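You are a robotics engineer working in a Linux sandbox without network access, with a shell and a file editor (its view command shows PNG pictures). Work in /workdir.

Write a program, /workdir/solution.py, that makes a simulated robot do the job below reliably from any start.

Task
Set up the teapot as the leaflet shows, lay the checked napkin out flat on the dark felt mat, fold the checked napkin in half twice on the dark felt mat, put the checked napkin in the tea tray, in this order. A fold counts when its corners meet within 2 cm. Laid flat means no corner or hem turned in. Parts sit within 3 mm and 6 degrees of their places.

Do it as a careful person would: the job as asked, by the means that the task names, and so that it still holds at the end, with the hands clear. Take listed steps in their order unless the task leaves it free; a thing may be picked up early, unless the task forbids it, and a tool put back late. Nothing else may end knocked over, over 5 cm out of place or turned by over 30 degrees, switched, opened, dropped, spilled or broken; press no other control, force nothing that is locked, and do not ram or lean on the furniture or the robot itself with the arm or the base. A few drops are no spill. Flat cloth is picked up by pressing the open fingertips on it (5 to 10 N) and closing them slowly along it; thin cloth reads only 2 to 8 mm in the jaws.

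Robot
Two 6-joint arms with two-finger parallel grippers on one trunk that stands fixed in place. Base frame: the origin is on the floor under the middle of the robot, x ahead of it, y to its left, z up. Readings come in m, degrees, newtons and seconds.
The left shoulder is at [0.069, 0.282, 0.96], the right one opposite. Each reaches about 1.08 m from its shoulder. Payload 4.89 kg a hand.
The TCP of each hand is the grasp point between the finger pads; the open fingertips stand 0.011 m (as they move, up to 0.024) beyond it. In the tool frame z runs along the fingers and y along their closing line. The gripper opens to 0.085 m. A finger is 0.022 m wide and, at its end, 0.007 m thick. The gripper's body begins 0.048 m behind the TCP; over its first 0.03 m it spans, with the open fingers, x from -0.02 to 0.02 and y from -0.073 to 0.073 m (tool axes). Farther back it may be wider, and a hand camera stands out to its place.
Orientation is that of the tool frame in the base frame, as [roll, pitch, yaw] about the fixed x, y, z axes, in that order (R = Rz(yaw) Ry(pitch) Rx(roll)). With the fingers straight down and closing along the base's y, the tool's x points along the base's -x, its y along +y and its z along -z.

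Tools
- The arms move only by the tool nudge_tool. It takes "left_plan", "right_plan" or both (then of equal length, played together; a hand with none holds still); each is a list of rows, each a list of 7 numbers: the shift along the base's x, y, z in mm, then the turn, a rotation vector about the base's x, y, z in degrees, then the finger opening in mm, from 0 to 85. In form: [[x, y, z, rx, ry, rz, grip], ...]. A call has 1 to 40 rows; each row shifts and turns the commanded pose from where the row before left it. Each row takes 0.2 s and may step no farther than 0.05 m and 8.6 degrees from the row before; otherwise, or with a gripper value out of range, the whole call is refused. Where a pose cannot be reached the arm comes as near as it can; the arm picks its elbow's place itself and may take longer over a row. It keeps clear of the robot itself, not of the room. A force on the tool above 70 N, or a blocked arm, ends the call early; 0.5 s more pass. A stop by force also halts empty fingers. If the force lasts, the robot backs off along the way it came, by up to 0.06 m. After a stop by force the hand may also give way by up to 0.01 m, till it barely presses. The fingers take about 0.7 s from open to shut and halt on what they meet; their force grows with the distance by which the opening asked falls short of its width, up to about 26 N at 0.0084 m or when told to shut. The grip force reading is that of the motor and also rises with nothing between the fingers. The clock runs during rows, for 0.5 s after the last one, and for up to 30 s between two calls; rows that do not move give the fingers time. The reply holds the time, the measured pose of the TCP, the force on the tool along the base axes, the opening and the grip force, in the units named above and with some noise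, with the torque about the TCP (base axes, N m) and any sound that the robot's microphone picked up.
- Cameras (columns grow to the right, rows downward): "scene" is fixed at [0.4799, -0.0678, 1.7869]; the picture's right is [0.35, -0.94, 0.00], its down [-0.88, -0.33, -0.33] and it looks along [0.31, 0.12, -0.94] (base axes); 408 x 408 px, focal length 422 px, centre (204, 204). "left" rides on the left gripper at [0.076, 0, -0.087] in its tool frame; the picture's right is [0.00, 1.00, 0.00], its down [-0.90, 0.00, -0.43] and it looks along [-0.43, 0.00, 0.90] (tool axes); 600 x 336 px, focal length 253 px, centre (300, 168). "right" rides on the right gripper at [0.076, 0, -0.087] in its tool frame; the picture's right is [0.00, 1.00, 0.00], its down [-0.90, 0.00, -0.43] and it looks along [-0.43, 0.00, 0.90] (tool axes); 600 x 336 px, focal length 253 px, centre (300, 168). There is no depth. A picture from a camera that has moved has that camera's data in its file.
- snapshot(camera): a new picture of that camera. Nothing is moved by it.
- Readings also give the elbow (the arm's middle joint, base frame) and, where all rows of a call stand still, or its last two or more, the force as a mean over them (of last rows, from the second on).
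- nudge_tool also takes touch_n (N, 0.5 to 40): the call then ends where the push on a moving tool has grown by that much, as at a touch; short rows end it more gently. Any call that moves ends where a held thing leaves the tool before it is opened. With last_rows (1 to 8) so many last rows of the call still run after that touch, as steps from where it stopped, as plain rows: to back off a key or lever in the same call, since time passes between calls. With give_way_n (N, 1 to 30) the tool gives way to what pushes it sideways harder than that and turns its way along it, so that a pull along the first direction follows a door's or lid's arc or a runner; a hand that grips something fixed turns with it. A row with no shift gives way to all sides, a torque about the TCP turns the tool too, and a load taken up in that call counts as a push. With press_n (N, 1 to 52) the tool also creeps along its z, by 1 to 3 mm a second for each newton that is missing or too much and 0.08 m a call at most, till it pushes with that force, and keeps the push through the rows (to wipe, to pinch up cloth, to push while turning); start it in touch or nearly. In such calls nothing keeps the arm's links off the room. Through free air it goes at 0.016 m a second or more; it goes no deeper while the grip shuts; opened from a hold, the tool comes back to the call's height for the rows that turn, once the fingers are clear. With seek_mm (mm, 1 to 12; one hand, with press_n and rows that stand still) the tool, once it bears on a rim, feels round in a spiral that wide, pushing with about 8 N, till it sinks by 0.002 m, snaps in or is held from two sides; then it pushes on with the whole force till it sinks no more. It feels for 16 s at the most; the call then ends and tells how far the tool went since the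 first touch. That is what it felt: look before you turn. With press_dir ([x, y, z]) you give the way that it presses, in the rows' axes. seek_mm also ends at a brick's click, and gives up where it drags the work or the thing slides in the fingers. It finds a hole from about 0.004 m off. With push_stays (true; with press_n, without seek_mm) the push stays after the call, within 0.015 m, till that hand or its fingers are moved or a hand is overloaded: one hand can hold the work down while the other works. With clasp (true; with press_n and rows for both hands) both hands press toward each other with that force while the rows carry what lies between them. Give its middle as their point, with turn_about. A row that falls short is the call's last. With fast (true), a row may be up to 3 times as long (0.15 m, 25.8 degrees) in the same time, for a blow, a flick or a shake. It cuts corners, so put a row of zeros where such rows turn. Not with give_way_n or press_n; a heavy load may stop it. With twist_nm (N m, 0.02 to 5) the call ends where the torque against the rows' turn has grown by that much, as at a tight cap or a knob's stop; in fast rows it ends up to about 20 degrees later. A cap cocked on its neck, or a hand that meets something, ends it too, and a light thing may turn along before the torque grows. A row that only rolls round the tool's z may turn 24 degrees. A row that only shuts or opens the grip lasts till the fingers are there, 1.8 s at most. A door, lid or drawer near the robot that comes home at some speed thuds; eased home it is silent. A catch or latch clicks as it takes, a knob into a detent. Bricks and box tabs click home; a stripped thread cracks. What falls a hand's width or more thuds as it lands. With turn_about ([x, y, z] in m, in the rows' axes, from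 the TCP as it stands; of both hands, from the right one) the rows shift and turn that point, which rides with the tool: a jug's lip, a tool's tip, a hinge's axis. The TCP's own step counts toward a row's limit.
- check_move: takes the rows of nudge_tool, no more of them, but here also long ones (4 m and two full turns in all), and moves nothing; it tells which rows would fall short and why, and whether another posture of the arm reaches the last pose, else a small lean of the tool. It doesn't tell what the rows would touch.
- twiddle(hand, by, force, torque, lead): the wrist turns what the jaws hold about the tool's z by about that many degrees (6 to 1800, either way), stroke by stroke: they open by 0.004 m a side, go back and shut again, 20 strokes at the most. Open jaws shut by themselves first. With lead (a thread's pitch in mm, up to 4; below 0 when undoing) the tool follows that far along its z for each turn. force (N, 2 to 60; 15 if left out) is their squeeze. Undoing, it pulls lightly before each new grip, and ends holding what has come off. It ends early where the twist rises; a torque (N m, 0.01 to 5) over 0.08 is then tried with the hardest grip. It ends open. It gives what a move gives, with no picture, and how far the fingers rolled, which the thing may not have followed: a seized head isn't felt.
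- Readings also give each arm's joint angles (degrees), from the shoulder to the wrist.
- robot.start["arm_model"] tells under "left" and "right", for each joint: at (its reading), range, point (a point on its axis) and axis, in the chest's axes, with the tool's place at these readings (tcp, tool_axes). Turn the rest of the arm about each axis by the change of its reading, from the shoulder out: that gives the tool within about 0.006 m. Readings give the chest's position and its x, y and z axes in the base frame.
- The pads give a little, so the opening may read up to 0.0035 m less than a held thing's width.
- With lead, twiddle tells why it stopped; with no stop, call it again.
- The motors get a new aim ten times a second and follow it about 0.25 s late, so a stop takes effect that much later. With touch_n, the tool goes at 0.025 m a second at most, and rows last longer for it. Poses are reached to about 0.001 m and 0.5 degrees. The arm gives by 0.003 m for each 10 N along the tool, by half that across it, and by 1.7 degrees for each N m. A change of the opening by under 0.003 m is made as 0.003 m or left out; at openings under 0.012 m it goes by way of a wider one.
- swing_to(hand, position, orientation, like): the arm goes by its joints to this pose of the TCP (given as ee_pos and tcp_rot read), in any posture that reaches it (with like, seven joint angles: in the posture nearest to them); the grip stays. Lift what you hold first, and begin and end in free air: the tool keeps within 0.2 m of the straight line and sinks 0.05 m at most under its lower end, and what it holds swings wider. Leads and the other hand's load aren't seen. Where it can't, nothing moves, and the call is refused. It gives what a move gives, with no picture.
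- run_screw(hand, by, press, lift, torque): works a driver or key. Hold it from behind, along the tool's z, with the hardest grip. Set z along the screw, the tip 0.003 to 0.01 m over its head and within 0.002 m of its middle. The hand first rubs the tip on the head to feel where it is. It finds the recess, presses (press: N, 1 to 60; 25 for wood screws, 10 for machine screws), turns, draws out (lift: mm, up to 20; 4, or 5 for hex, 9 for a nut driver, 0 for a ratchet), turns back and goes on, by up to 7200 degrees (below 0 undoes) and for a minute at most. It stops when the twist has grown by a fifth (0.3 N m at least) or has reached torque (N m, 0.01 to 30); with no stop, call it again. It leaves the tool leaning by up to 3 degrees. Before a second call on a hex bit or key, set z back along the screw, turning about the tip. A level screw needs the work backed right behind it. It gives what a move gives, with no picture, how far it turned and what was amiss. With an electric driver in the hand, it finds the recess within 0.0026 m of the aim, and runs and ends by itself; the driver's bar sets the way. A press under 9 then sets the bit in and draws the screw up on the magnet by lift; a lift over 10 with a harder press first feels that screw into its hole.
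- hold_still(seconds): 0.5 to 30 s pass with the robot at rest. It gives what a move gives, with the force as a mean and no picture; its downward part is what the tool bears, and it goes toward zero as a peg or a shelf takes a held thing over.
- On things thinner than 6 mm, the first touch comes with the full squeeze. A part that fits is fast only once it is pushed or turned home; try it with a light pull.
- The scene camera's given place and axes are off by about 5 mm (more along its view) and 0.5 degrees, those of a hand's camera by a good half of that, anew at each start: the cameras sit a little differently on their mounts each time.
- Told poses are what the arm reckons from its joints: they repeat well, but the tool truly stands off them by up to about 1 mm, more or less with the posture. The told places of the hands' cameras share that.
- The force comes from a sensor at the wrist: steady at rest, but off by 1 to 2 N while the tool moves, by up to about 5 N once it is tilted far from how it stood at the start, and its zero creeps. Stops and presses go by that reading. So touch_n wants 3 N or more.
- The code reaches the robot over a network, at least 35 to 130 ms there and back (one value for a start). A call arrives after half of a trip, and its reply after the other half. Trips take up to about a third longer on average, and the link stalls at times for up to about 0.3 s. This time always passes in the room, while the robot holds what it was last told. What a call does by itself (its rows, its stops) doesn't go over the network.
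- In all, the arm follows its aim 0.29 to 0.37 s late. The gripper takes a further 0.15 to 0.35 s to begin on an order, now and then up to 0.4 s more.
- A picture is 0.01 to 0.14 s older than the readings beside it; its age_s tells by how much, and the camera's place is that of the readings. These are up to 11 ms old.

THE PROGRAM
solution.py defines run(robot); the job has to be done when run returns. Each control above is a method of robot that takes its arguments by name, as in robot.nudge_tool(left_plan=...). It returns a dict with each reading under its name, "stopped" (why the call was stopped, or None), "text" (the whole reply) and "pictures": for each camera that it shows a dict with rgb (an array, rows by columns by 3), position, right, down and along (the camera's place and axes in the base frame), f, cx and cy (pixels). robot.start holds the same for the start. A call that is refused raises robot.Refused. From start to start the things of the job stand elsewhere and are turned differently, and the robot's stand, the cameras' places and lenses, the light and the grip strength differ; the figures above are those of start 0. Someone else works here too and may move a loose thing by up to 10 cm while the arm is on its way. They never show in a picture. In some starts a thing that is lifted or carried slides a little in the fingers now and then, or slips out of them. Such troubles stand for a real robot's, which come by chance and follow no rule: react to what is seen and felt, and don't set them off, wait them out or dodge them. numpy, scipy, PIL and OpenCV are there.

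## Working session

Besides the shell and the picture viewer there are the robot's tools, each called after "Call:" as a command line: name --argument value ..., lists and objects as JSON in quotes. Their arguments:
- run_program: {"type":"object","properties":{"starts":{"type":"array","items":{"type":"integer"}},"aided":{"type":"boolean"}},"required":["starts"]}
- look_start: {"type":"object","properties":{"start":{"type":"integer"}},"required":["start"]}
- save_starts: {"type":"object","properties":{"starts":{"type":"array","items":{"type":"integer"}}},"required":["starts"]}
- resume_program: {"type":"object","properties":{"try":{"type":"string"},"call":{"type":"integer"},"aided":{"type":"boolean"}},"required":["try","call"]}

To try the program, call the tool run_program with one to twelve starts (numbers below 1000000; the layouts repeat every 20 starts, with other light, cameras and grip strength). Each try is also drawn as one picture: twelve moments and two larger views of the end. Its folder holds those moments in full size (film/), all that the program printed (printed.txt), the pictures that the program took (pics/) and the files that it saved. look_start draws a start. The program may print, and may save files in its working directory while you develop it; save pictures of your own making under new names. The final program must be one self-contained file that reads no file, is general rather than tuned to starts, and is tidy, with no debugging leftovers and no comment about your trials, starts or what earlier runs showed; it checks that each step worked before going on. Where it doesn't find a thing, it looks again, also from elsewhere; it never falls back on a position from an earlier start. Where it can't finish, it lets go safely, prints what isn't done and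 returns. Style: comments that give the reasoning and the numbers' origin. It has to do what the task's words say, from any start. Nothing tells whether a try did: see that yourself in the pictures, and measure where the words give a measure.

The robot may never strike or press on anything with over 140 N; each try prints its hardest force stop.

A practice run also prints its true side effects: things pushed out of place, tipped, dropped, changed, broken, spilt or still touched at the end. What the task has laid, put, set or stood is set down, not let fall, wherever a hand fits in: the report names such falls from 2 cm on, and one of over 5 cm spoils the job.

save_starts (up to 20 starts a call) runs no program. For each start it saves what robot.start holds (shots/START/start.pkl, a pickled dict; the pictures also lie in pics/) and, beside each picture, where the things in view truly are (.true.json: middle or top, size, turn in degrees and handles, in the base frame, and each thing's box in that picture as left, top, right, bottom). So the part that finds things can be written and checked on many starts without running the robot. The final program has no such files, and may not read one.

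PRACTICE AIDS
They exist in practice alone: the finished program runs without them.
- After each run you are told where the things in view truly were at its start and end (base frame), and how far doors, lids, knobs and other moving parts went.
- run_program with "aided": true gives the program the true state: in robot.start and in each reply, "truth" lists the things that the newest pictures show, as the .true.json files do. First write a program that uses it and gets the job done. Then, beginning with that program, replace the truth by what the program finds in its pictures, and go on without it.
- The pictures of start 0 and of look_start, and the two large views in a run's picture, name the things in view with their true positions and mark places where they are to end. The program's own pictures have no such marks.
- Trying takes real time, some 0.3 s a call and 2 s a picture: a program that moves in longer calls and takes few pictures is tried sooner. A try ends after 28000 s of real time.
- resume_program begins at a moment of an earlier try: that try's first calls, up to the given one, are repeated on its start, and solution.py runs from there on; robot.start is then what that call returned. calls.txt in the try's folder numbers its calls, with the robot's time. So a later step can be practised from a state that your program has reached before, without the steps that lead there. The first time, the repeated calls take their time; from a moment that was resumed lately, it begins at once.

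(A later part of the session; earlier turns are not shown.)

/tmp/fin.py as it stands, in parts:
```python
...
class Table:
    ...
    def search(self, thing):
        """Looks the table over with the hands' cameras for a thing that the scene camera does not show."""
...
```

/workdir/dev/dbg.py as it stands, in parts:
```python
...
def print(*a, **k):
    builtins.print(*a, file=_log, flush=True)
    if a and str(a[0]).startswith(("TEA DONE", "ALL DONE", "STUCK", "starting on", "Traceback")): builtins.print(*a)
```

```bash
cd /workdir/dev; for s in 200 209 211 214 217; do echo "== $s"; awk '/^margins/{p=1} p' /workdir/runs/097_start$s/log.txt | grep -v "^refit\|^measure" | cut -c1-230 | head -32 | sed 's/ open [0-9.]* top [0-9.]*//; s/, /,/g'; done
```

```text
== 200
margins [12.7528 14.4801]
shut [('left',1.9,20.2),('right',2.3,8.0)]
14drape t 603.2 open 0.17 K [[798,269,758],[994,77,756],[998,76,764],[819,281,766]] tips [[815,259,879],[982,89,878]] w [1.9,2.3]
15look t 619.4 K [[761,234,747],[954,38,744],[958,33,744],[766,230,747]] near 6.0 all 281.0
folded? [0.1401 0.2811] 0.492 44.09 [0.8111 0.0876 0.7455]
bare -0.274
16look t 645.6 K [[761,233,747],[953,38,744],[953,35,744],[766,226,747]] near 9.0 all 276.0
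bare 4.997
17look t 669.7 K [[762,231,747],[951,37,744],[949,36,745],[766,223,747]] near 9.0 all 271.0
bare 5.5
18look t 695.4 K [[760,228,747],[950,37,744],[947,34,745],[764,220,747]] near 9.0 all 269.0
bare 6.737
19close t 701.0 K [[760,228,747],[950,37,744],[947,34,745],[764,220,747]] near 9.0 all 269.0
edge right [0.4906 1.354  1.8391]
20close t 703.0 K [[760,228,747],[950,37,744],[947,34,745],[764,220,747]] near 9.0 all 269.0
edge left [1.2583 1.7597 2.1374]
shut [('right',7.2,5.0),('left',2.7,9.6)]
21f2 t 727.8 open 0.44 K [[774,220,746],[938,44,744],[929,43,745],[787,205,745]] tips [[847,120,748],[766,47,746]] w [2.7,7.2]
23drape t 734.1 open 0.12 K [[942,70,753],[973,47,754],[992,60,780],[949,71,774]] tips [[953,59,878],[954,-51,879]] w [2.3,1.9]
24look t 750.6 K [[907,71,744],[905,58,745],[884,72,747],[883,70,744]] near 13.0 all 25.0
folded? [0.1424 0.1559] 0.266 93.664 [ 0.8338 -0.0013  0.7455]
short [15.5446  4.0698] 0.316
25look t 771.2 K [[907,71,744],[906,58,745],[903,72,745],[883,70,744]] near 20.0 all 26.0
folded? [0.1483 0.149 ] 0.259 5.427 [ 0.8431 -0.0017  0.7455]
short [ 1.3417 -0.0023] 0.343
26nip t 781.4 open 0.26 K [[907,71,744],[906,58,745],[900,73,746],[883,70,744]] tips [[420,450,1000],[782,13,745]] w [84.7,12.9]
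shut [('right',1.9,20.5)]
27look t 793.5 K [[908,71,744],[907,59,745],[896,74,748],[884,70,744]] near 13.0 all 26.0
folded? [0.147  0.1491] 0.257 95.549 [ 0.8454 -0.0002  0.7455]
short [7.8751 2.1777] 0.352
28look t 808.2 K [[908,71,744],[912,58,744],[908,72,744],[884,70,744]] near 24.0 all 30.0
folded? [0.1461 0.1534] 0.258 7.327 [ 0.8487 -0.0016  0.7455]
== 209
margins [24.6232 25.2012]
shut [('left',2.1,21.2),('right',2.3,4.5)]
15drape t 622.2 open 0.16 K [[993,-65,764],[766,80,763],[753,77,758],[990,-61,757]] tips [[774,65,878],[972,-61,878]] w [2.1,2.3]
16look t 640.8 K [[959,-118,745],[731,23,748],[722,29,745],[957,-115,745]] near 11.0 all 279.0
17look t 649.5 K [[959,-118,745],[731,23,748],[722,29,745],[957,-115,745]] near 11.0 all 279.0
folded? [0.141  0.2804] 0.493 58.543 [ 0.8046 -0.1014  0.7454]
bare 6.059
18close t 653.7 K [[959,-118,745],[731,23,748],[722,29,745],[957,-115,745]] near 11.0 all 279.0
edge right [3.6713 4.5756 4.7021]
19close t 661.0 K [[959,-118,745],[731,23,748],[722,29,745],[957,-115,745]] near 11.0 all 279.0
edge left [-2.5625 -1.9863 -1.6687]
shut [('right',2.9,5.7),('left',2.3,21.8)]
20f2 t 682.1 open 0.45 K [[939,-112,745],[759,15,746],[740,22,746],[939,-113,744]] tips [[835,-51,747],[774,-141,748]] w [2.3,2.9]
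22drape t 688.5 open 0.1 K [[980,-68,769],[950,-69,773],[953,-74,752],[983,-75,759]] tips [[952,-82,877],[952,-191,879]] w [2.3,2.3]
23look t 706.0 K [[895,-69,746],[878,-67,744],[901,-72,744],[900,-73,746]] near 17.0 all 24.0
folded? [0.1401 0.1459] 0.252 91.436 [ 0.8296 -0.1389  0.7454]
short [5.8291 2.3755] 0.357
24look t 719.8 K [[904,-69,745],[878,-67,744],[903,-72,744],[903,-72,745]] near 25.0 all 26.0
folded? [0.141  0.1416] 0.248 92.252 [ 0.8359 -0.1396  0.7454]
short [-1.1486  4.5594] 0.355
25nip t 730.9 open 0.26 K [[902,-69,745],[878,-67,744],[903,-72,744],[904,-72,745]] tips [[419,450,987],[780,-121,748]] w [15.6,11.2]
shut [('right',3.9,21.8)]
26look t 743.1 K [[869,-65,747],[860,-67,744],[875,-69,745],[872,-68,746]] near 10.0 all 15.0
short [10.3541 -5.5559] 0.267
27look t 757.0 K [[869,-65,746],[860,-67,744],[875,-69,744],[872,-68,746]] near 9.0 all 15.0
folded? [0.1414 0.1426] 0.251 93.395 [ 0.8065 -0.1377  0.7454]
short [3.653  1.0507] 0.354
28look t 771.0 K [[876,-65,746],[860,-67,744],[875,-69,744],[876,-68,745]] near 15.0 all 16.0
folded? [0.1413 0.1422] 0.25 4.168 [ 0.8119 -0.1371  0.7454]
short [1.2571 0.1626] 0.354
29nip t 782.0 open 0.26 K [[877,-65,746],[860,-67,744],[875,-69,745],[876,-68,746]] tips [[421,450,999],[757,-121,747]] w [84.8,11.7]
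shut [('right',4.4,6.2)]
== 211
margins [13.1043 14.7037]
shut [('left',2.4,5.0),('right',1.9,30.5)]
19drape t 671.3 open 0.16 K [[777,175,757],[972,-4,761],[1004,8,764],[797,185,763]] tips [[791,162,878],[979,12,879]] w [2.4,1.9]
20look t 688.7 K [[743,133,748],[957,-37,744],[959,-42,752],[748,129,752]] near 10.0 all 278.0
21look t 698.9 K [[743,133,748],[957,-37,744],[959,-42,752],[748,129,752]] near 10.0 all 278.0
folded? [0.1407 0.2817] 0.493 51.334 [ 0.8093 -0.0084  0.7461]
bare 0.68
22look t 714.3 K [[744,131,748],[956,-38,744],[955,-41,753],[750,124,752]] near 10.0 all 272.0
bare 3.91
23look t 729.2 K [[742,128,749],[953,-38,744],[951,-42,753],[748,120,753]] near 11.0 all 269.0
bare 5.97
24close t 732.9 K [[742,128,749],[953,-38,744],[951,-42,753],[748,120,753]] near 11.0 all 269.0
edge right [0.7054 0.9346 1.2377]
25close t 739.6 K [[742,128,749],[953,-38,744],[951,-42,753],[748,120,753]] near 11.0 all 269.0
edge left [0.2152 0.948  2.1941]
shut [('right',1.9,5.4),('left',2.4,26.0)]
26f2 t 757.1 open 0.45 K [[752,120,746],[941,-25,744],[936,-29,754],[760,112,753]] tips [[841,33,747],[769,-51,747]] w [2.4,1.9]
28drape t 763.2 open 0.11 K [[953,-1,752],[956,-15,759],[982,-9,769],[942,-3,764]] tips [[952,-13,878],[952,-122,878]] w [2.4,1.9]
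29look t 780.1 K [[901,3,744],[884,-15,746],[886,4,754],[886,-1,744]] near 16.0 all 25.0
folded? [0.1416 0.1514] 0.26 93.383 [ 0.8304 -0.0688  0.7461]
short [12.4257  1.4335] 0.332
30look t 794.0 K [[902,3,744],[889,-14,746],[902,6,751],[886,0,744]] near 14.0 all 24.0
folded? [0.1429 0.1447] 0.251 4.286 [ 0.8402 -0.07    0.7461]
short [0.8821 1.2151] 0.337
31nip t 804.5 open 0.26 K [[902,3,744],[887,-14,746],[897,6,752],[886,0,744]] tips [[419,450,986],[782,-54,746]] w [16.3,12.4]
shut [('right',3.2,30.8)]
32look t 820.9 K [[878,-3,744],[860,-20,746],[869,1,752],[867,-8,744]] near 14.0 all 25.0
short [6.1361 2.0977] 0.351
33stow t 829.4 open 0.24 K [[714,-97,745],[726,-118,746],[708,-105,750],[717,-105,744]] tips [[422,449,999],[736,-217,788]] w [84.8,2.9]
34look t 843.2 K [[700,-299,747],[717,-317,749],[698,-308,756],[704,-305,747]] near 18.0 all 25.0
folded? [0.1407 0.1459] 0.247 3.268 [ 0.7708 -0.3687  0.7491]
short [5.554  1.2758] 0.339
== 214
margins [14.0682 13.3693]
shut [('left',2.0,20.6),('right',2.0,21.2)]
14drape t 541.8 open 0.17 K [[773,131,756],[984,-43,758],[995,-35,765],[781,135,764]] tips [[784,116,878],[978,-23,879]] w [2.0,2.0]
15look t 559.5 K [[738,83,744],[959,-80,744],[964,-81,744],[741,79,750]] near 8.0 all 279.0
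16look t 568.0 K [[738,83,744],[959,-80,744],[964,-81,744],[741,79,750]] near 8.0 all 279.0
folded? [0.1419 0.2797] 0.494 53.911 [ 0.8108 -0.0532  0.7457]
bare 0.444
17look t 583.7 K [[739,81,744],[957,-80,744],[958,-81,745],[742,74,750]] near 10.0 all 272.0
bare 3.69
18look t 599.0 K [[738,80,744],[956,-81,744],[956,-82,745],[741,70,750]] near 12.0 all 272.0
bare 6.727
19close t 602.8 K [[738,80,744],[956,-81,744],[956,-82,745],[741,70,750]] near 12.0 all 272.0
edge right [1.3956 1.9318 2.9855]
20close t 609.7 K [[738,80,744],[956,-81,744],[956,-82,745],[741,70,750]] near 12.0 all 272.0
edge left [-0.8431  2.2067  4.0159]
shut [('right',6.4,17.7),('left',2.8,1.8)]
21f2 t 627.2 open 0.46 K [[748,67,744],[944,-75,744],[943,-71,744],[754,60,749]] tips [[842,-13,747],[775,-96,750]] w [2.8,6.4]
23drape t 633.4 open 0.13 K [[918,-124,744],[928,-90,744],[970,-37,764],[923,-68,764]] tips [[953,-47,879],[953,-155,879]] w [2.0,2.8]
24look t 650.3 K [[928,-136,744],[927,-86,744],[894,-37,744],[873,-67,744]] near 50.0 all 105.0
folded? [0.1624 0.1795] 0.289 179.719 [ 0.8445 -0.126   0.7457]
starting on the napkin again: the corners do not meet
25look t 664.3 K [[928,-136,744],[927,-86,744],[894,-37,744],[873,-67,744]] near 50.0 all 105.0
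26close t 674.5 K [[928,-136,744],[927,-86,744],[894,-37,744],[873,-67,744]] near 50.0 all 105.0
shut [('left',2.0,20.6)]
27look t 708.2 K [[721,146,741],[735,307,742],[665,321,741],[846,157,746]] near 126.0 all 244.0
kite 0.274 0.034 0.929
28close t 725.8 K [[721,146,741],[735,307,741],[665,319,741],[846,157,745]] near 126.0 all 243.0
shut [('left',0.0,16.8)]
29close t 747.8 K [[721,144,741],[735,306,741],[668,307,741],[853,159,741]] near 133.0 all 237.0
shut [('left',12.4,19.1)]
30look t 781.3 K [[740,277,741],[743,112,741],[791,230,757],[743,432,772]] near 158.0 all 321.0
kite 0.297 0.044 0.967
== 217
margins [13.488  15.4734]
shut [('left',2.0,24.8),('right',2.0,24.6)]
14drape t 603.4 open 0.17 K [[776,167,759],[987,-4,757],[999,5,765],[792,183,764]] tips [[792,164,877],[980,13,879]] w [2.0,2.0]
15look t 621.2 K [[742,134,744],[959,-39,744],[960,-41,746],[745,131,747]] near 5.0 all 280.0
16look t 629.8 K [[742,134,744],[959,-39,744],[960,-41,746],[745,131,747]] near 5.0 all 280.0
folded? [0.1412 0.2823] 0.498 51.543 [ 0.8102 -0.0068  0.7455]
bare 1.928
17look t 645.3 K [[742,132,744],[959,-39,744],[956,-42,746],[747,127,749]] near 9.0 all 276.0
bare 4.389
18look t 660.7 K [[742,129,744],[957,-39,744],[953,-44,746],[746,123,748]] near 8.0 all 273.0
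bare 6.331
19close t 664.5 K [[742,129,744],[957,-39,744],[953,-44,746],[746,123,748]] near 8.0 all 273.0
edge right [0.476  0.7635 1.3233]
20close t 671.2 K [[742,129,744],[957,-39,744],[953,-44,746],[746,123,748]] near 8.0 all 273.0
edge left [-2.5148 -1.5709 -0.7163]
shut [('right',2.0,2.4),('left',3.2,15.4)]
21f2 t 690.1 open 0.46 K [[750,122,744],[946,-27,744],[941,-31,745],[759,113,747]] tips [[844,37,748],[770,-50,747]] w [3.2,2.0]
23drape t 696.4 open 0.15 K [[877,-56,744],[931,-119,744],[975,4,768],[945,-12,759]] tips [[952,-9,877],[953,-122,878]] w [2.0,2.0]
24look t 713.5 K [[879,-55,744],[934,-122,746],[889,6,746],[891,-6,745]] near 87.0 all 136.0
folded? [0.1734 0.1935] 0.307 5.767 [ 0.8446 -0.0943  0.7455]
starting on the napkin again: the corners do not meet
25look t 727.8 K [[879,-55,744],[934,-122,746],[889,6,746],[891,-6,745]] near 87.0 all 136.0
26close t 737.9 K [[879,-55,744],[934,-122,746],[889,6,746],[891,-6,745]] near 87.0 all 136.0
shut [('left',2.4,17.2)]
27look t 768.8 K [[818,72,744],[741,197,741],[734,439,741],[728,197,741]] near 242.0 all 377.0
kite 0.346 0.034 0.858
28close t 775.0 K [[818,72,744],[740,197,741],[734,419,741],[728,197,742]] near 222.0 all 357.0
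shut [('right',2.4,24.5)]
29hang t 796.4 open 0.19 K [[985,-198,950],[1005,-12,795],[993,180,942],[1005,-10,778]] tips [[997,147,953],[997,-167,953]] w [2.4,2.4]
30hang t 800.8 open 0.43 K [[640,-197,761],[797,-9,745],[642,179,749],[826,-8,745]] tips [[652,147,756],[653,-166,756]] w [2.0,2.4]
31look t 810.1 K [[640,-197,761],[797,-9,745],[642,178,743],[826,-8,745]] near 245.0 all 375.0
tip 0.237 0.233 0.964
```

```bash
cd /workdir/dev; cat mont.py | head -20; F=""; for s in 200 201 203 204 207 209 211 214 215 217 218; do F="$F $(ls /workdir/runs/097_start$s/*f2.png | head -1)"; done; python mont.py /workdir/v/a.png 1 4 $F; echo $F | sed 's#/workdir/runs/097_start##g'
```

```text
#!/usr/bin/env python3
"""mont.py out.png scale cols [-r] files..."""
import sys, cv2, numpy as np, os
out, sc, cols = sys.argv[1], float(sys.argv[2]), int(sys.argv[3])
fs = sys.argv[4:]; rot = '-r' in fs; fs=[f for f in fs if f!='-r']
ims=[]
for f in fs:
    im=cv2.imread(f)
    if rot and im.shape[1]==600: im=cv2.rotate(im,cv2.ROTATE_180)
    im=cv2.resize(im,None,fx=sc,fy=sc,interpolation=cv2.INTER_CUBIC if sc>1 else cv2.INTER_AREA)
    cv2.putText(im,os.path.basename(f)[:-4],(5,16),0,0.5,(0,255,255),1)
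    ims.append(im)
H=max(i.shape[0] for i in ims); W=max(i.shape[1] for i in ims)
rows=(len(ims)+cols-1)//cols
M=np.zeros((rows*H,cols*W,3),np.uint8)
for k,i in enumerate(ims): M[k//cols*H:k//cols*H+i.shape[0],k%cols*W:k%cols*W+i.shape[1]]=i
cv2.imwrite(out,M)
200/21f2.png 201/22f2.png 203/21f2.png 204/22f2.png 207/20f2.png 209/20f2.png 211/26f2.png 214/21f2.png 215/26f2.png 217/21f2.png 218/22f2.png
```

View /workdir/v/a.png

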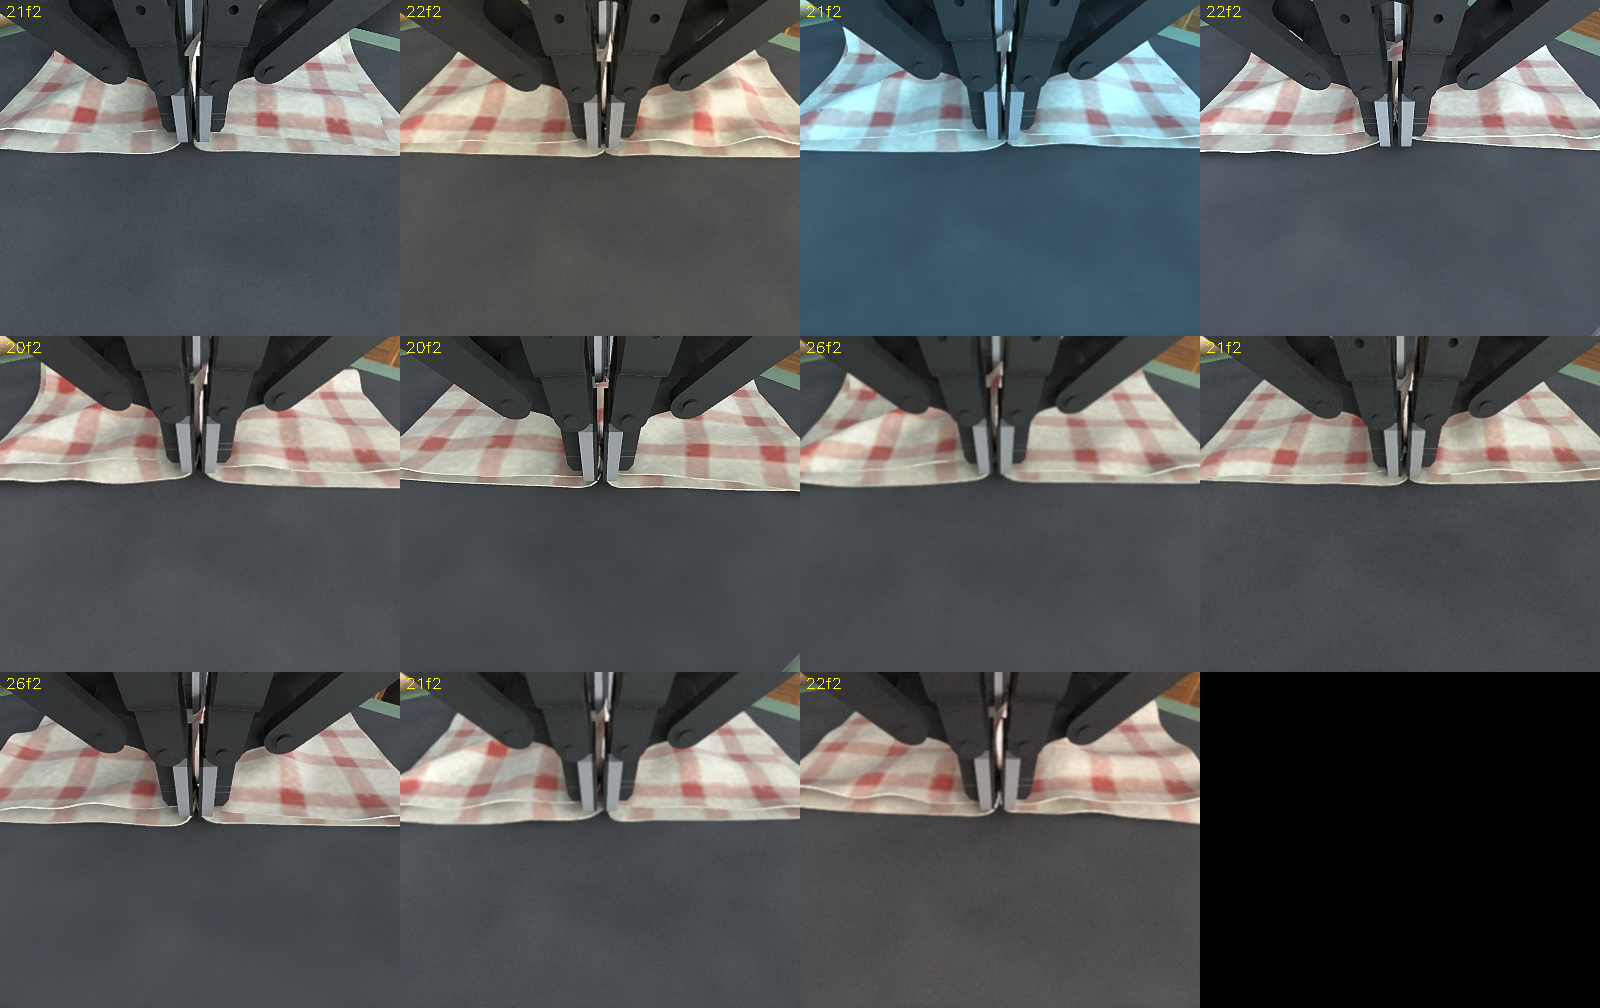

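```bash
cd /workdir/dev; sed -n '/def fold_twice/,/return self.quartered/p' ../dev_bak_096/p6_napkin.py; ls -d /workdir/runs/0[89]* | sed 's#/workdir/runs/##' | tr '\n' ' '; cat cy.py | head -40; cat f16.py | head -40
```

```text
    def fold_twice(self, sheet):
        """The top layer is first drawn back a little, so that the left fingertips bear on both hems.
        At the right hand the lower layer follows by the first fold."""
        frame, half = sheet.box()
        across = frame.R[:, 0] * np.sign(frame.R[:, 0] @ toward(self.slant))
        fold, hem = frame.p - half[0] * across, frame.p + half[0] * across
        self.slide_top(fold + 0.035 * across, heading(across), 70, -9 * MM)
        # The first fold kinks in the upper half and takes cloth from it; 5 mm more on that side make up for it.
        bites = {self.right: (fold + 5 * MM * np.cross(UP, across), heading(across), 48, 10, 5.5 * MM),
                 self.left: (hem, heading(-across), 48, 17, 1.5 * MM)}
        hands = list(bites)
        # Both hems read over 2.2 mm; a ridge that reads under 1.8 mm lies at the pads' very end.
        for again, least in enumerate([(1.8, 2.2), (1.8, 2.2), (1.4, 1.9)]):
            if again:
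                self.unpinch(hands, 48)
            self.pinch({hand: self.on_edge(hand, *bites[hand]) for hand in hands}, 48, press=5)
            snap("f2", "left", "right")
            hands = [hand for hand, width in zip(bites, least) if hand.opening < width]
            if not hands:
                # The nearer to the robot's middle line, the better both hands reach.
                middle = self.mat.p - (0, 0.045 + 0.3 * self.mat.p[1], 0)
                self.drape(middle, 0)
                return self.quartered(middle)
080_start55 081_start55 082_start100 082_start101 082_start102 082_start103 082_start104 082_start105 082_start106 082_start107 082_start108 082_start109 082_start110 082_start111 083_start102 084_start102 085_start102 086_start102 087_start102 088_start102 089_start102 090_start102 091_start102 092_start110 093_start110 094_start110 095_start110 096_start112 096_start113 096_start114 096_start115 096_start116 096_start117 096_start118 096_start119 096_start122 096_start124 096_start126 096_start129 097_start200 097_start201 097_start203 097_start204 097_start207 097_start209 097_start211 097_start213 097_start214 097_start215 097_start217 097_start218 def begin(robot, run):
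    table = load_state(robot, "/workdir/runs/%s/state.pkl" % run); rig = table.rig
    for h in rig.hands: h.grip = min(85, round(h.opening)) if h.opening > 6 else 0
    _RIG[:] = [None, rig]
    return table, rig, rig.left, rig.right, Napkin(table)
def K(rig):
    return np.array(truth_of(rig.robot.snapshot(camera="scene"))["checked napkin"]["own_corners"])
from off import *
import lib,glob,re,ast; lib.note=lambda *a:None
tiles=[]
for d in sorted(glob.glob('/workdir/runs/082_*')+glob.glob('/workdir/runs/096_*')):
    L=open(d+'/log.txt').read().split('\n'); mg=None; first=False
    for i,l in enumerate(L[:-2]):
        if l.startswith('margins'): mg=[float(x) for x in re.findall(r'[\d.]+',l)]; first=True
        m=re.match(r'(\d+close) t',l)
        if m and L[i+1].startswith('edge left'):
            sh,t=seen_view(d.split('/')[-1]+'/'+m[1])
            w=re.findall(r"'left', ([\d.]+)",L[i+2]); 
            point=at(sh.low+0.06,sh.z)
            line=sh.outline[(~sh.cut)&(np.linalg.norm((sh.outline-point)[:,:2],axis=1)<0.045)]
            c=line.mean(0); u=np.linalg.svd((line-c))[2][0]; n=np.cross(UP,u); n*=np.sign(n@(sh.middle-c))
            fr=upright(point+((c-point)@n)*n,heading(n))
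            xs=np.arange(-8,52,0.25)*MM; ys=np.arange(-45,45,0.25)*MM
            X,Y=np.meshgrid(xs,ys,indexing='ij')
            im=sh.view.sample(sh.view.rgb,sh.view.pixel(fr.out(np.dstack([X,Y,0*X]))))[:,:,::-1].copy()
            for y in (-24,24):
                for yy in (y,y+7*np.sign(y)): cv2.line(im,(int((yy+45)*4),int((1.5+8)*4)),(int((yy+45)*4),int((23+8)*4)),(255,0,0),1)
                cv2.line(im,(int((y+45)*4),int((1.5+8)*4)),(int((y+7*np.sign(y)+45)*4),int((1.5+8)*4)),(255,0,0),1)
            cv2.putText(im,f"{d[-12:-9]} {d[-3:]} {m[1][:2]} w={w[0] if w else '?'} {'' if first else 'retry'} mg{mg[1]:.0f}",(2,16),0,0.55,(0,255,255),1); first=False
            tiles.append(im)
print(len(tiles))
for n,part in enumerate((tiles[:16],tiles[16:36])):
    part=part+[0*part[0]]*(-len(part)%4)
    cv2.imwrite(f'/workdir/v/{"ab"[n]}.png',np.vstack([np.hstack(part[i:i+4]) for i in range(0,len(part),4)]))
```

```bash
cd /workdir/dev; cat > f19.py <<'E'
import glob,re,ast,numpy as np
for d in sorted(glob.glob('/workdir/runs/082_*')+glob.glob('/workdir/runs/096_*')+glob.glob('/workdir/runs/097_*')+glob.glob('/workdir/runs/09[89]_*')+glob.glob('/workdir/runs/1*_*')):
    try: L=open(d+'/log.txt').read().split('\n')
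    except: continue
    st=0; out=''
    for i,l in enumerate(L):
        m=re.match(r'(\d+)(\w+) t ([\d.]+) .*?K (\[\[.*?\]\])',l)
        if m: K=np.array(ast.literal_eval(m[4]),float); name=m[1]+m[2]
        if l.startswith('margins'):
            order=[int(np.argmax(K[:,:2]@v)) for v in ((-1,1),(-1,-1),(1,1),(1,-1))]  # nl nr fl fr
            st=1; out=d[-12:-9]+' '+d[-3:]; sh=[]
        if st==1 and l.startswith('folded?'): st=2
        elif st==2 and l.startswith('shut'): out+=' s'+'+'.join(x[0]+y for x,y in re.findall(r"'(\w+)', ([\d.]+)",l))
        elif st==2 and m and m[2]=='drape': out+=' dr'+re.search(r'w (\[.*\])',l)[1].replace(' ',''); st=3
        elif st==3 and l.startswith('folded?'):
            h=re.findall(r'[\d.]+',l); k=K[order]; ref=k[2]
            out+=' box%.0fx%.0f'%(float(h[0])*1e3,float(h[1])*1e3)+' top%s in1%s in0%s'%tuple(str((k[j]-ref)[:2].astype(int).tolist()).replace(' ','') for j in (3,1,0))
            out+=' D%.0f'%np.linalg.norm(K[:,None]-K,axis=2).max(); st=4
        elif st==4 and l.startswith('short'): out+=' sh'+','.join('%.0f'%float(x) for x in re.findall(r'-?[\d.]+',l)[:2]); st=5
        if st>=2 and l.startswith(('starting','ALL DONE','STUCK')):
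            print(out,'->',l.replace('starting on the napkin again: ','')[:14],'%.0f'%np.linalg.norm(K[:,None]-K,axis=2).max() if st>=4 else ''); st=0
E
python f19.py
```

```text
082 100 sr1.8+l2.4 dr[2.4,1.8] box143x143 top[3,0] in1[7,2] in0[10,4] D13 sh5,3 -> ALL DONE 847.0 10
082 101 sr2.4+l3.2 dr[2.8,2.4] box141x143 top[2,1] in1[7,-2] in0[5,2] D8 sh3,1 -> ALL DONE 747.0 7
082 102 sr1.5+l2.1 dr[2.1,1.5] box188x190 top[-7,7] in1[15,-71] in0[-32,-129] D139 -> the corners do 139
082 103 sr1.7+l2.8 dr[2.8,1.7] box143x151 top[3,-7] in1[9,-6] in0[8,7] D17 sh4,15 -> ALL DONE 705.4 11
082 104 sr1.7+l2.3 dr[2.3,1.7] box149x153 top[13,-13] in1[17,-17] in0[19,0] D24 sh4,14 -> the folded nap 25
082 105 sr0.0+l2.9 -> the corners do 
082 105 sr1.6+l2.6 dr[2.6,1.6] box142x145 top[-1,-9] in1[8,-3] in0[7,-1] D23 sh6,3 -> STUCK TimeUp() 23
082 106 sr1.6+l2.4 -> the napkin sli 
082 106 -> STUCK TimeUp() 
082 107 sr2.7+l4.4 dr[4.1,2.7] box141x144 top[1,6] in1[7,5] in0[6,6] D9 sh3,2 -> ALL DONE 769.6 7
082 108 sr2.0+l3.2 dr[3.2,2.0] box146x146 top[1,1] in1[10,-2] in0[11,6] D14 sh9,5 -> ALL DONE 754.9 10
082 109 sr2.1+l2.1 dr[2.1,2.1] box143x149 top[13,-19] in1[18,1] in0[19,-1] D24 sh6,19 -> the folded nap 24
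082 111 sr2.3+l3.1 dr[2.7,2.3] box142x143 top[5,1] in1[7,-1] in0[11,-1] D11 sh4,1 -> ALL DONE 745.8 12
096 112 sr3.5+l0.0 sl2.4 dr[2.4,3.2] box152x171 top[47,27] in1[81,-9] in0[80,-3] D81 -> the corners do 81
096 112 sr7.7+l2.8 dr[2.4,2.4] -> STUCK TimeUp() 
096 114 sr1.6+l2.9 sr2.0 dr[2.9,2.0] box146x146 top[3,-2] in1[11,-5] in0[10,2] D12 sh5,5 -> ALL DONE 998.0 7
096 115 sr6.8+l2.8 dr[2.8,1.6] box145x152 top[-5,19] in1[6,15] in0[5,9] D23 sh5,2 -> ALL DONE 1031. 17
096 116 sr1.5+l2.8 sr4.3 dr[2.8,2.0] box141x149 top[1,4] in1[9,0] in0[8,1] D11 sh10,1 -> ALL DONE 1041. 8
096 117 sr2.0+l2.5 dr[2.5,2.0] box147x148 top[0,10] in1[-8,-16] in0[11,-2] D28 sh6,2 -> ALL DONE 740.7 28
096 118 sr2.7+l0.0 sl3.5 dr[3.2,2.5] box148x149 top[24,-13] in1[25,-11] in0[25,-9] D28 sh2,12 -> the folded nap 38
096 119 sr2.4+l2.7 dr[2.7,2.4] box143x161 top[3,29] in1[9,24] in0[4,3] D30 -> the corners do 30
096 119 sr1.6+l2.0 sr2.0+l2.0 sl2.0 dr[2.0,2.0] box169x182 top[-6,15] in1[15,-81] in0[-26,-82] D99 -> the corners do 99
096 122 sr2.0+l0.0 sl2.0 sl2.0 dr[2.0,2.0] box180x199 top[12,-3] in1[50,-141] in0[53,-46] D150 -> the corners do 150
096 122 sr1.6+l2.0 sr3.6+l2.4 dr[2.4,2.4] box141x150 top[0,1] in1[10,-6] in0[12,3] D16 sh12,4 -> ALL DONE 1180. 13
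096 124 sr2.7+l3.5 dr[3.5,2.4] box141x145 top[2,2] in1[6,-2] in0[4,3] D11 sh3,2 -> ALL DONE 813.0 10
096 126 sr1.6+l2.9 sr2.9 dr[2.9,1.6] box148x150 top[4,-5] in1[11,-10] in0[12,3] D17 sh9,10 -> ALL DONE 1118. 10
096 129 sr4.8+l2.8 dr[2.8,2.1] box142x149 top[-1,6] in1[8,4] in0[7,8] D11 sh10,3 -> ALL DONE 848.8 7
097 200 sr7.2+l2.7 dr[2.3,1.9] box142x156 top[1,2] in1[22,-12] in0[24,1] D25 sh16,4 -> ALL DONE 848.2 18
097 201 sr1.7+l1.9 -> the two layers 
097 203 sr7.3+l2.0 -> the two layers 
097 204 sr2.0+l2.3 dr[2.3,1.6] box143x146 top[1,3] in1[7,-3] in0[8,-5] D12 sh5,2 -> ALL DONE 794.0 11
097 207 sr5.2+l3.2 dr[2.8,2.0] box143x146 top[4,-3] in1[10,3] in0[13,6] D16 sh8,8 -> the folded nap 18
097 209 sr2.9+l2.3 dr[2.3,2.3] box140x146 top[17,-2] in1[22,-6] in0[23,-5] D24 sh6,2 -> ALL DONE 821.3 7
097 211 sr1.9+l2.4 dr[2.4,1.9] box142x151 top[0,5] in1[-2,-14] in0[15,4] D25 sh12,1 -> ALL DONE 843.2 25
097 213 -> the top layer  
097 214 sr6.4+l2.8 dr[2.0,2.8] box162x180 top[21,30] in1[54,-19] in0[55,-69] D105 -> the corners do 105
097 215 sr2.1+l2.3 dr[2.3,1.6] box147x150 top[2,-9] in1[10,-9] in0[13,0] D15 sh9,10 -> STUCK TimeUp() 8
097 217 sr2.0+l3.2 dr[2.0,2.0] box173x194 top[-2,12] in1[43,-116] in0[-12,-49] D136 -> the corners do 136
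097 218 sr2.4+l3.2 dr[2.8,2.4] box143x144 top[-3,10] in1[6,6] in0[3,7] D12 sh5,2 -> ALL DONE 809.3 12
```

```bash
cd /workdir/dev; cat > f20.py <<'E'
import glob,re,ast,numpy as np
for d in sorted(glob.glob('/workdir/runs/082_*')+glob.glob('/workdir/runs/096_*')+glob.glob('/workdir/runs/097_*')):
    L=open(d+'/log.txt').read().split('\n'); hist=[]; tip=None
    for i,l in enumerate(L):
        m=re.match(r'(\d+)(\w+) t ([\d.]+) .*?K (\[\[.*?\]\])',l)
        if m: K=np.array(ast.literal_eval(m[4]),float); hist.append((m[1]+m[2],K))
        if l.startswith('tip '): tip=len(hist)-1; sh=[]
        if tip is not None and l.startswith('shut'): sh+= re.findall(r"', ([\d.]+)",l)
        if l.startswith('flat?') and tip is not None:
            b=re.findall(r'\[.*?\]',l)[1].replace(' ','')
            D=int(np.argmax(K[:,:2]@(-1,-1))); B=(D+2)%4
            rel=lambda k:str((k[D]-k[B]).astype(int).tolist()).replace(' ','')
            print(d[-12:-9],d[-3:],hist[tip][0],'b',b,'zD %d'%(K[D,2]-744),'| D-B hang',rel(hist[tip-2][1]),'laid',rel(hist[tip][1]),'zB %d zD %d'%(hist[tip][1][B,2]-744,hist[tip][1][D,2]-744),sh,'hangz %d %d'%(hist[tip-2][1][B,2]-744,hist[tip-2][1][D,2]-744))
            tip=None
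E
python f20.py
```

```text
082 100 07look b [0,1,0,0] zD 2 | D-B hang [-28,13,-33] laid [1,8,0] zB 0 zD 0 ['6.3', '2.1'] hangz 80 47
082 101 07look b [1,1,0,0] zD 1 | D-B hang [-48,9,5] laid [-11,8,-4] zB 4 zD 0 ['2.1'] hangz 43 48
082 102 07look b [0,0,0,0] zD 2 | D-B hang [-8,5,-5] laid [-11,8,0] zB 0 zD 0 ['2.1'] hangz 52 47
082 103 07look b [1,2,0,0] zD 2 | D-B hang [-16,3,3] laid [-3,3,0] zB 0 zD 0 ['2.0'] hangz 32 35
082 104 07look b [0,1,0,0] zD 7 | D-B hang [-31,58,47] laid [-6,44,-9] zB 8 zD -1 ['2.0'] hangz 61 108
082 105 07look b [2,0,0,0] zD 12 | D-B hang [-24,-24,-29] laid [28,-26,-4] zB 4 zD 0 ['0.6', '1.9'] hangz 67 38
082 105 32look b [0,0,0,0] zD 0 | D-B hang [8,-19,7] laid [-15,-16,3] zB 0 zD 3 ['1.9'] hangz 40 47
082 106 07look b [0,0,0,0] zD 3 | D-B hang [-16,10,11] laid [-8,11,0] zB 0 zD 0 ['2.0'] hangz 39 50
082 106 32look b [0,0,0,0] zD 0 | D-B hang [0,4,26] laid [-29,14,0] zB 0 zD 0 ['2.0'] hangz 42 68
082 107 07look b [0,2,5,0] zD 0 | D-B hang [-39,-1,-3] laid [14,-1,-25] zB 25 zD 0 ['2.0'] hangz 50 47
082 108 07look b [1,2,0,0] zD 1 | D-B hang [-46,0,-14] laid [25,-2,-25] zB 25 zD 0 ['2.0'] hangz 59 45
082 109 08look b [0,2,0,0] zD 0 | D-B hang [-1,11,1] laid [-1,15,0] zB 0 zD 0 ['0.0', '0.0', '2.1'] hangz 31 32
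082 109 36look b [5,0,0,0] zD 0 | D-B hang [15,-56,31] laid [-43,-55,0] zB 0 zD 0 ['1.5', '2.1'] hangz 41 72
082 110 07look b [1,3,3,0] zD 4 | D-B hang [-18,20,-44] laid [52,13,0] zB 0 zD 0 ['2.4'] hangz 79 35
082 111 07look b [1,13,0,0] zD 11 | D-B hang [-19,8,6] laid [-25,7,-13] zB 12 zD -1 ['2.0'] hangz 36 42
096 112 07look b [2,3,0,0] zD 4 | D-B hang [-36,11,-17] laid [35,9,-21] zB 21 zD 0 ['5.9', '2.4'] hangz 58 41
096 112 39look b [2,0,0,0] zD 0 | D-B hang [10,-15,-12] laid [5,-9,3] zB 2 zD 5 ['2.4'] hangz 65 53
096 113 07look b [2,24,0,0] zD 22 | D-B hang [-1,-34,35] laid [-93,-13,0] zB 0 zD 0 ['2.0'] hangz 43 78
096 113 24look b [1,21,0,0] zD 14 | D-B hang [-21,25,-4] laid [-5,24,-6] zB 6 zD 0 ['2.0'] hangz 60 56
096 114 07look b [0,1,0,0] zD 2 | D-B hang [-13,2,0] laid [-1,0,-1] zB 1 zD 0 ['2.0'] hangz 39 39
096 115 07look b [2,13,0,6] zD 11 | D-B hang [-28,-8,-17] laid [-5,-9,-4] zB 4 zD 0 ['2.4'] hangz 60 43
096 115 22look b [6,13,0,0] zD 13 | D-B hang [-13,-19,32] laid [-41,-15,-9] zB 9 zD 0 ['2.0'] hangz 45 77
096 116 18look b [0,8,0,0] zD 15 | D-B hang [-14,-8,17] laid [-34,-13,0] zB 0 zD 0 ['2.0'] hangz 27 44
096 117 07look b [0,10,0,0] zD 11 | D-B hang [-17,3,1] laid [-27,1,-2] zB 1 zD -1 ['2.5'] hangz 35 36
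096 118 08look b [2,8,0,0] zD 11 | D-B hang [-27,26,13] laid [-41,24,-19] zB 18 zD -1 ['3.2', '2.0'] hangz 46 59
096 118 56look b [1,7,32,1] zD 15 | D-B hang [-44,-4,3] laid [-16,-6,-14] zB 14 zD 0 ['2.0'] hangz 44 47
096 119 07look b [2,0,0,0] zD 6 | D-B hang [-35,3,-11] laid [14,4,-12] zB 12 zD 0 ['2.0'] hangz 57 46
096 119 34look b [4,4,0,0] zD 13 | D-B hang [-38,-15,-10] laid [23,-28,-18] zB 17 zD -1 ['2.4'] hangz 82 72
096 122 07look b [2,3,0,0] zD 2 | D-B hang [-14,1,-1] laid [-8,6,-1] zB 1 zD 0 ['2.0'] hangz 48 47
096 122 34look b [0,0,0,0] zD 0 | D-B hang [1,-28,23] laid [-24,-29,1] zB 0 zD 1 ['4.4', '2.0'] hangz 37 60
096 124 07look b [0,11,0,0] zD 11 | D-B hang [-15,2,-1] laid [-22,1,-10] zB 10 zD 0 ['1.9'] hangz 40 39
096 126 07look b [0,2,0,0] zD 2 | D-B hang [-20,11,10] laid [-10,10,0] zB 0 zD 0 ['5.2', '5.6', '2.0'] hangz 33 43
096 126 24look b [0,3,0,0] zD 2 | D-B hang [-36,-21,25] laid [-33,-16,-3] zB 3 zD 0 ['2.0'] hangz 37 62
096 129 07look b [2,2,0,0] zD 0 | D-B hang [-9,-2,-5] laid [-1,-2,-2] zB 3 zD 1 ['2.1'] hangz 34 29
097 200 07look b [0,1,0,0] zD 2 | D-B hang [-18,10,2] laid [2,9,-1] zB 1 zD 0 ['2.3'] hangz 41 43
097 201 07look b [2,3,45,0] zD 5 | D-B hang [-34,37,46] laid [-46,47,-15] zB 15 zD 0 ['2.9', '1.9'] hangz 57 103
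097 203 07look b [2,1,0,0] zD 1 | D-B hang [-27,-6,-6] laid [5,-3,-10] zB 10 zD 0 ['2.3'] hangz 38 32
097 204 07look b [0,3,0,0] zD 9 | D-B hang [-8,48,80] laid [-71,56,-8] zB 8 zD 0 ['2.0'] hangz 39 119
097 207 07look b [0,9,0,0] zD 11 | D-B hang [-29,2,-2] laid [-22,0,-8] zB 7 zD -1 ['2.0'] hangz 40 38
097 209 07look b [2,1,0,0] zD 0 | D-B hang [-18,17,-20] laid [16,19,-2] zB 3 zD 1 ['2.1'] hangz 50 30
097 211 07look b [0,12,0,0] zD 11 | D-B hang [-21,1,6] laid [-25,2,-16] zB 15 zD -1 ['1.9'] hangz 38 44
097 213 07look b [2,10,0,0] zD 12 | D-B hang [-13,-22,37] laid [-66,-10,0] zB 0 zD 0 ['6.8', '2.4'] hangz 37 74
097 214 07look b [0,2,0,0] zD 2 | D-B hang [-13,6,-3] laid [3,8,0] zB 0 zD 0 ['2.0'] hangz 38 35
097 214 36look b [0,1,0,0] zD 0 | D-B hang [34,-28,134] laid [-130,-33,0] zB 0 zD 0 ['2.4'] hangz 24 158
097 215 07look b [1,2,0,0] zD 2 | D-B hang [-46,-38,36] laid [-120,-23,-1] zB 2 zD 1 ['2.1'] hangz 44 80
097 217 07look b [0,1,0,0] zD 2 | D-B hang [-22,-9,8] laid [-11,-11,0] zB 0 zD 0 ['2.0'] hangz 25 33
097 218 07look b [1,7,0,0] zD 13 | D-B hang [-80,14,9] laid [-31,4,-24] zB 24 zD 0 ['1.6'] hangz 61 70
```

```bash
cd /workdir/dev; F=""; for r in 082_start111 096_start117 096_start124 097_start207 097_start211 097_start218; do for n in 01look 03look 07look; do F="$F /workdir/runs/$r/$n.png"; done; done; python mont.py /workdir/v/a.png 0.8 6 $F; for r in 082_start111 096_start117 096_start124 097_start207 097_start211 097_start218; do echo $r; grep -E "^0[1-8]" /workdir/runs/$r/log.txt | sed 's/ open [0-9.]*//; s/ top [0-9.]*//; s/, /,/g; s/ near.*//; s/ w .*//; s/ t [0-9.]*//' | grep -v close; done
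```

```text
082_start111
01look K [[741,372,741],[780,262,743],[853,217,770],[821,366,741]]
03look K [[754,440,760],[701,259,742],[773,73,744],[695,206,741]]
05hang K [[1002,174,969],[959,3,786],[987,-198,967],[978,-5,780]] tips [[997,146,953],[996,-167,953]]
06hang K [[664,175,766],[799,-4,743],[651,-198,772],[824,-11,756]] tips [[652,147,756],[652,-167,757]]
07look K [[633,174,761],[799,-4,743],[651,-198,772],[824,-11,756]]
096_start117
01look K [[846,403,741],[838,269,741],[849,213,741],[922,352,741]]
03look K [[744,432,775],[760,268,740],[799,63,744],[710,186,747]]
05hang K [[988,160,972],[985,-7,780],[989,-201,966],[1002,-10,779]] tips [[999,146,952],[998,-169,954]]
06hang K [[654,160,779],[800,-9,743],[650,-200,771],[827,-11,745]] tips [[653,145,755],[653,-167,757]]
07look K [[630,168,754],[800,-10,743],[650,-200,771],[827,-11,745]]
096_start124
01look K [[764,285,743],[777,164,743],[816,112,743],[869,241,741]]
03look K [[738,442,757],[691,266,743],[777,79,741],[719,218,756]]
05hang K [[988,77,952],[971,-93,783],[990,-298,962],[986,-95,784]] tips [[997,47,955],[997,-267,954]]
06hang K [[648,75,767],[804,-101,744],[651,-298,769],[826,-102,754]] tips [[653,45,757],[653,-267,757]]
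07look K [[624,69,741],[804,-101,744],[651,-298,769],[826,-102,754]]
097_start207
01look K [[718,397,741],[789,305,743],[846,247,741],[857,427,741]]
03look K [[734,443,754],[692,269,743],[799,100,744],[718,211,752]]
05hang K [[985,173,955],[968,9,782],[990,-192,965],[997,7,784]] tips [[1000,142,953],[998,-159,954]]
06hang K [[641,172,765],[808,-6,743],[653,-191,770],[830,-6,751]] tips [[653,141,756],[654,-159,756]]
07look K [[650,171,768],[808,-6,743],[653,-192,770],[830,-6,751]]
097_start211
01look K [[741,372,741],[780,262,743],[853,217,770],[821,366,741]]
03look K [[754,441,754],[678,269,741],[783,77,744],[716,215,741]]
05hang K [[1003,174,966],[966,-1,788],[987,-197,968],[987,-2,782]] tips [[996,144,953],[997,-167,955]]
06hang K [[665,175,763],[797,-5,743],[653,-198,773],[822,-7,760]] tips [[653,145,756],[652,-168,757]]
07look K [[632,179,755],[797,-5,743],[653,-198,773],[822,-7,759]]
097_start218
01look K [[836,397,741],[839,275,743],[878,229,763],[928,349,741]]
03look K [[740,435,767],[639,235,750],[777,79,767],[706,181,744]]
05hang K [[987,166,968],[952,-14,814],[1007,-194,971],[1032,-28,805]] tips [[997,145,953],[997,-167,954]]
06hang K [[650,167,775],[759,-23,744],[669,-195,766],[790,-27,768]] tips [[652,146,757],[653,-168,757]]
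07look K [[638,173,760],[759,-23,744],[669,-195,766],[790,-27,768]]
```

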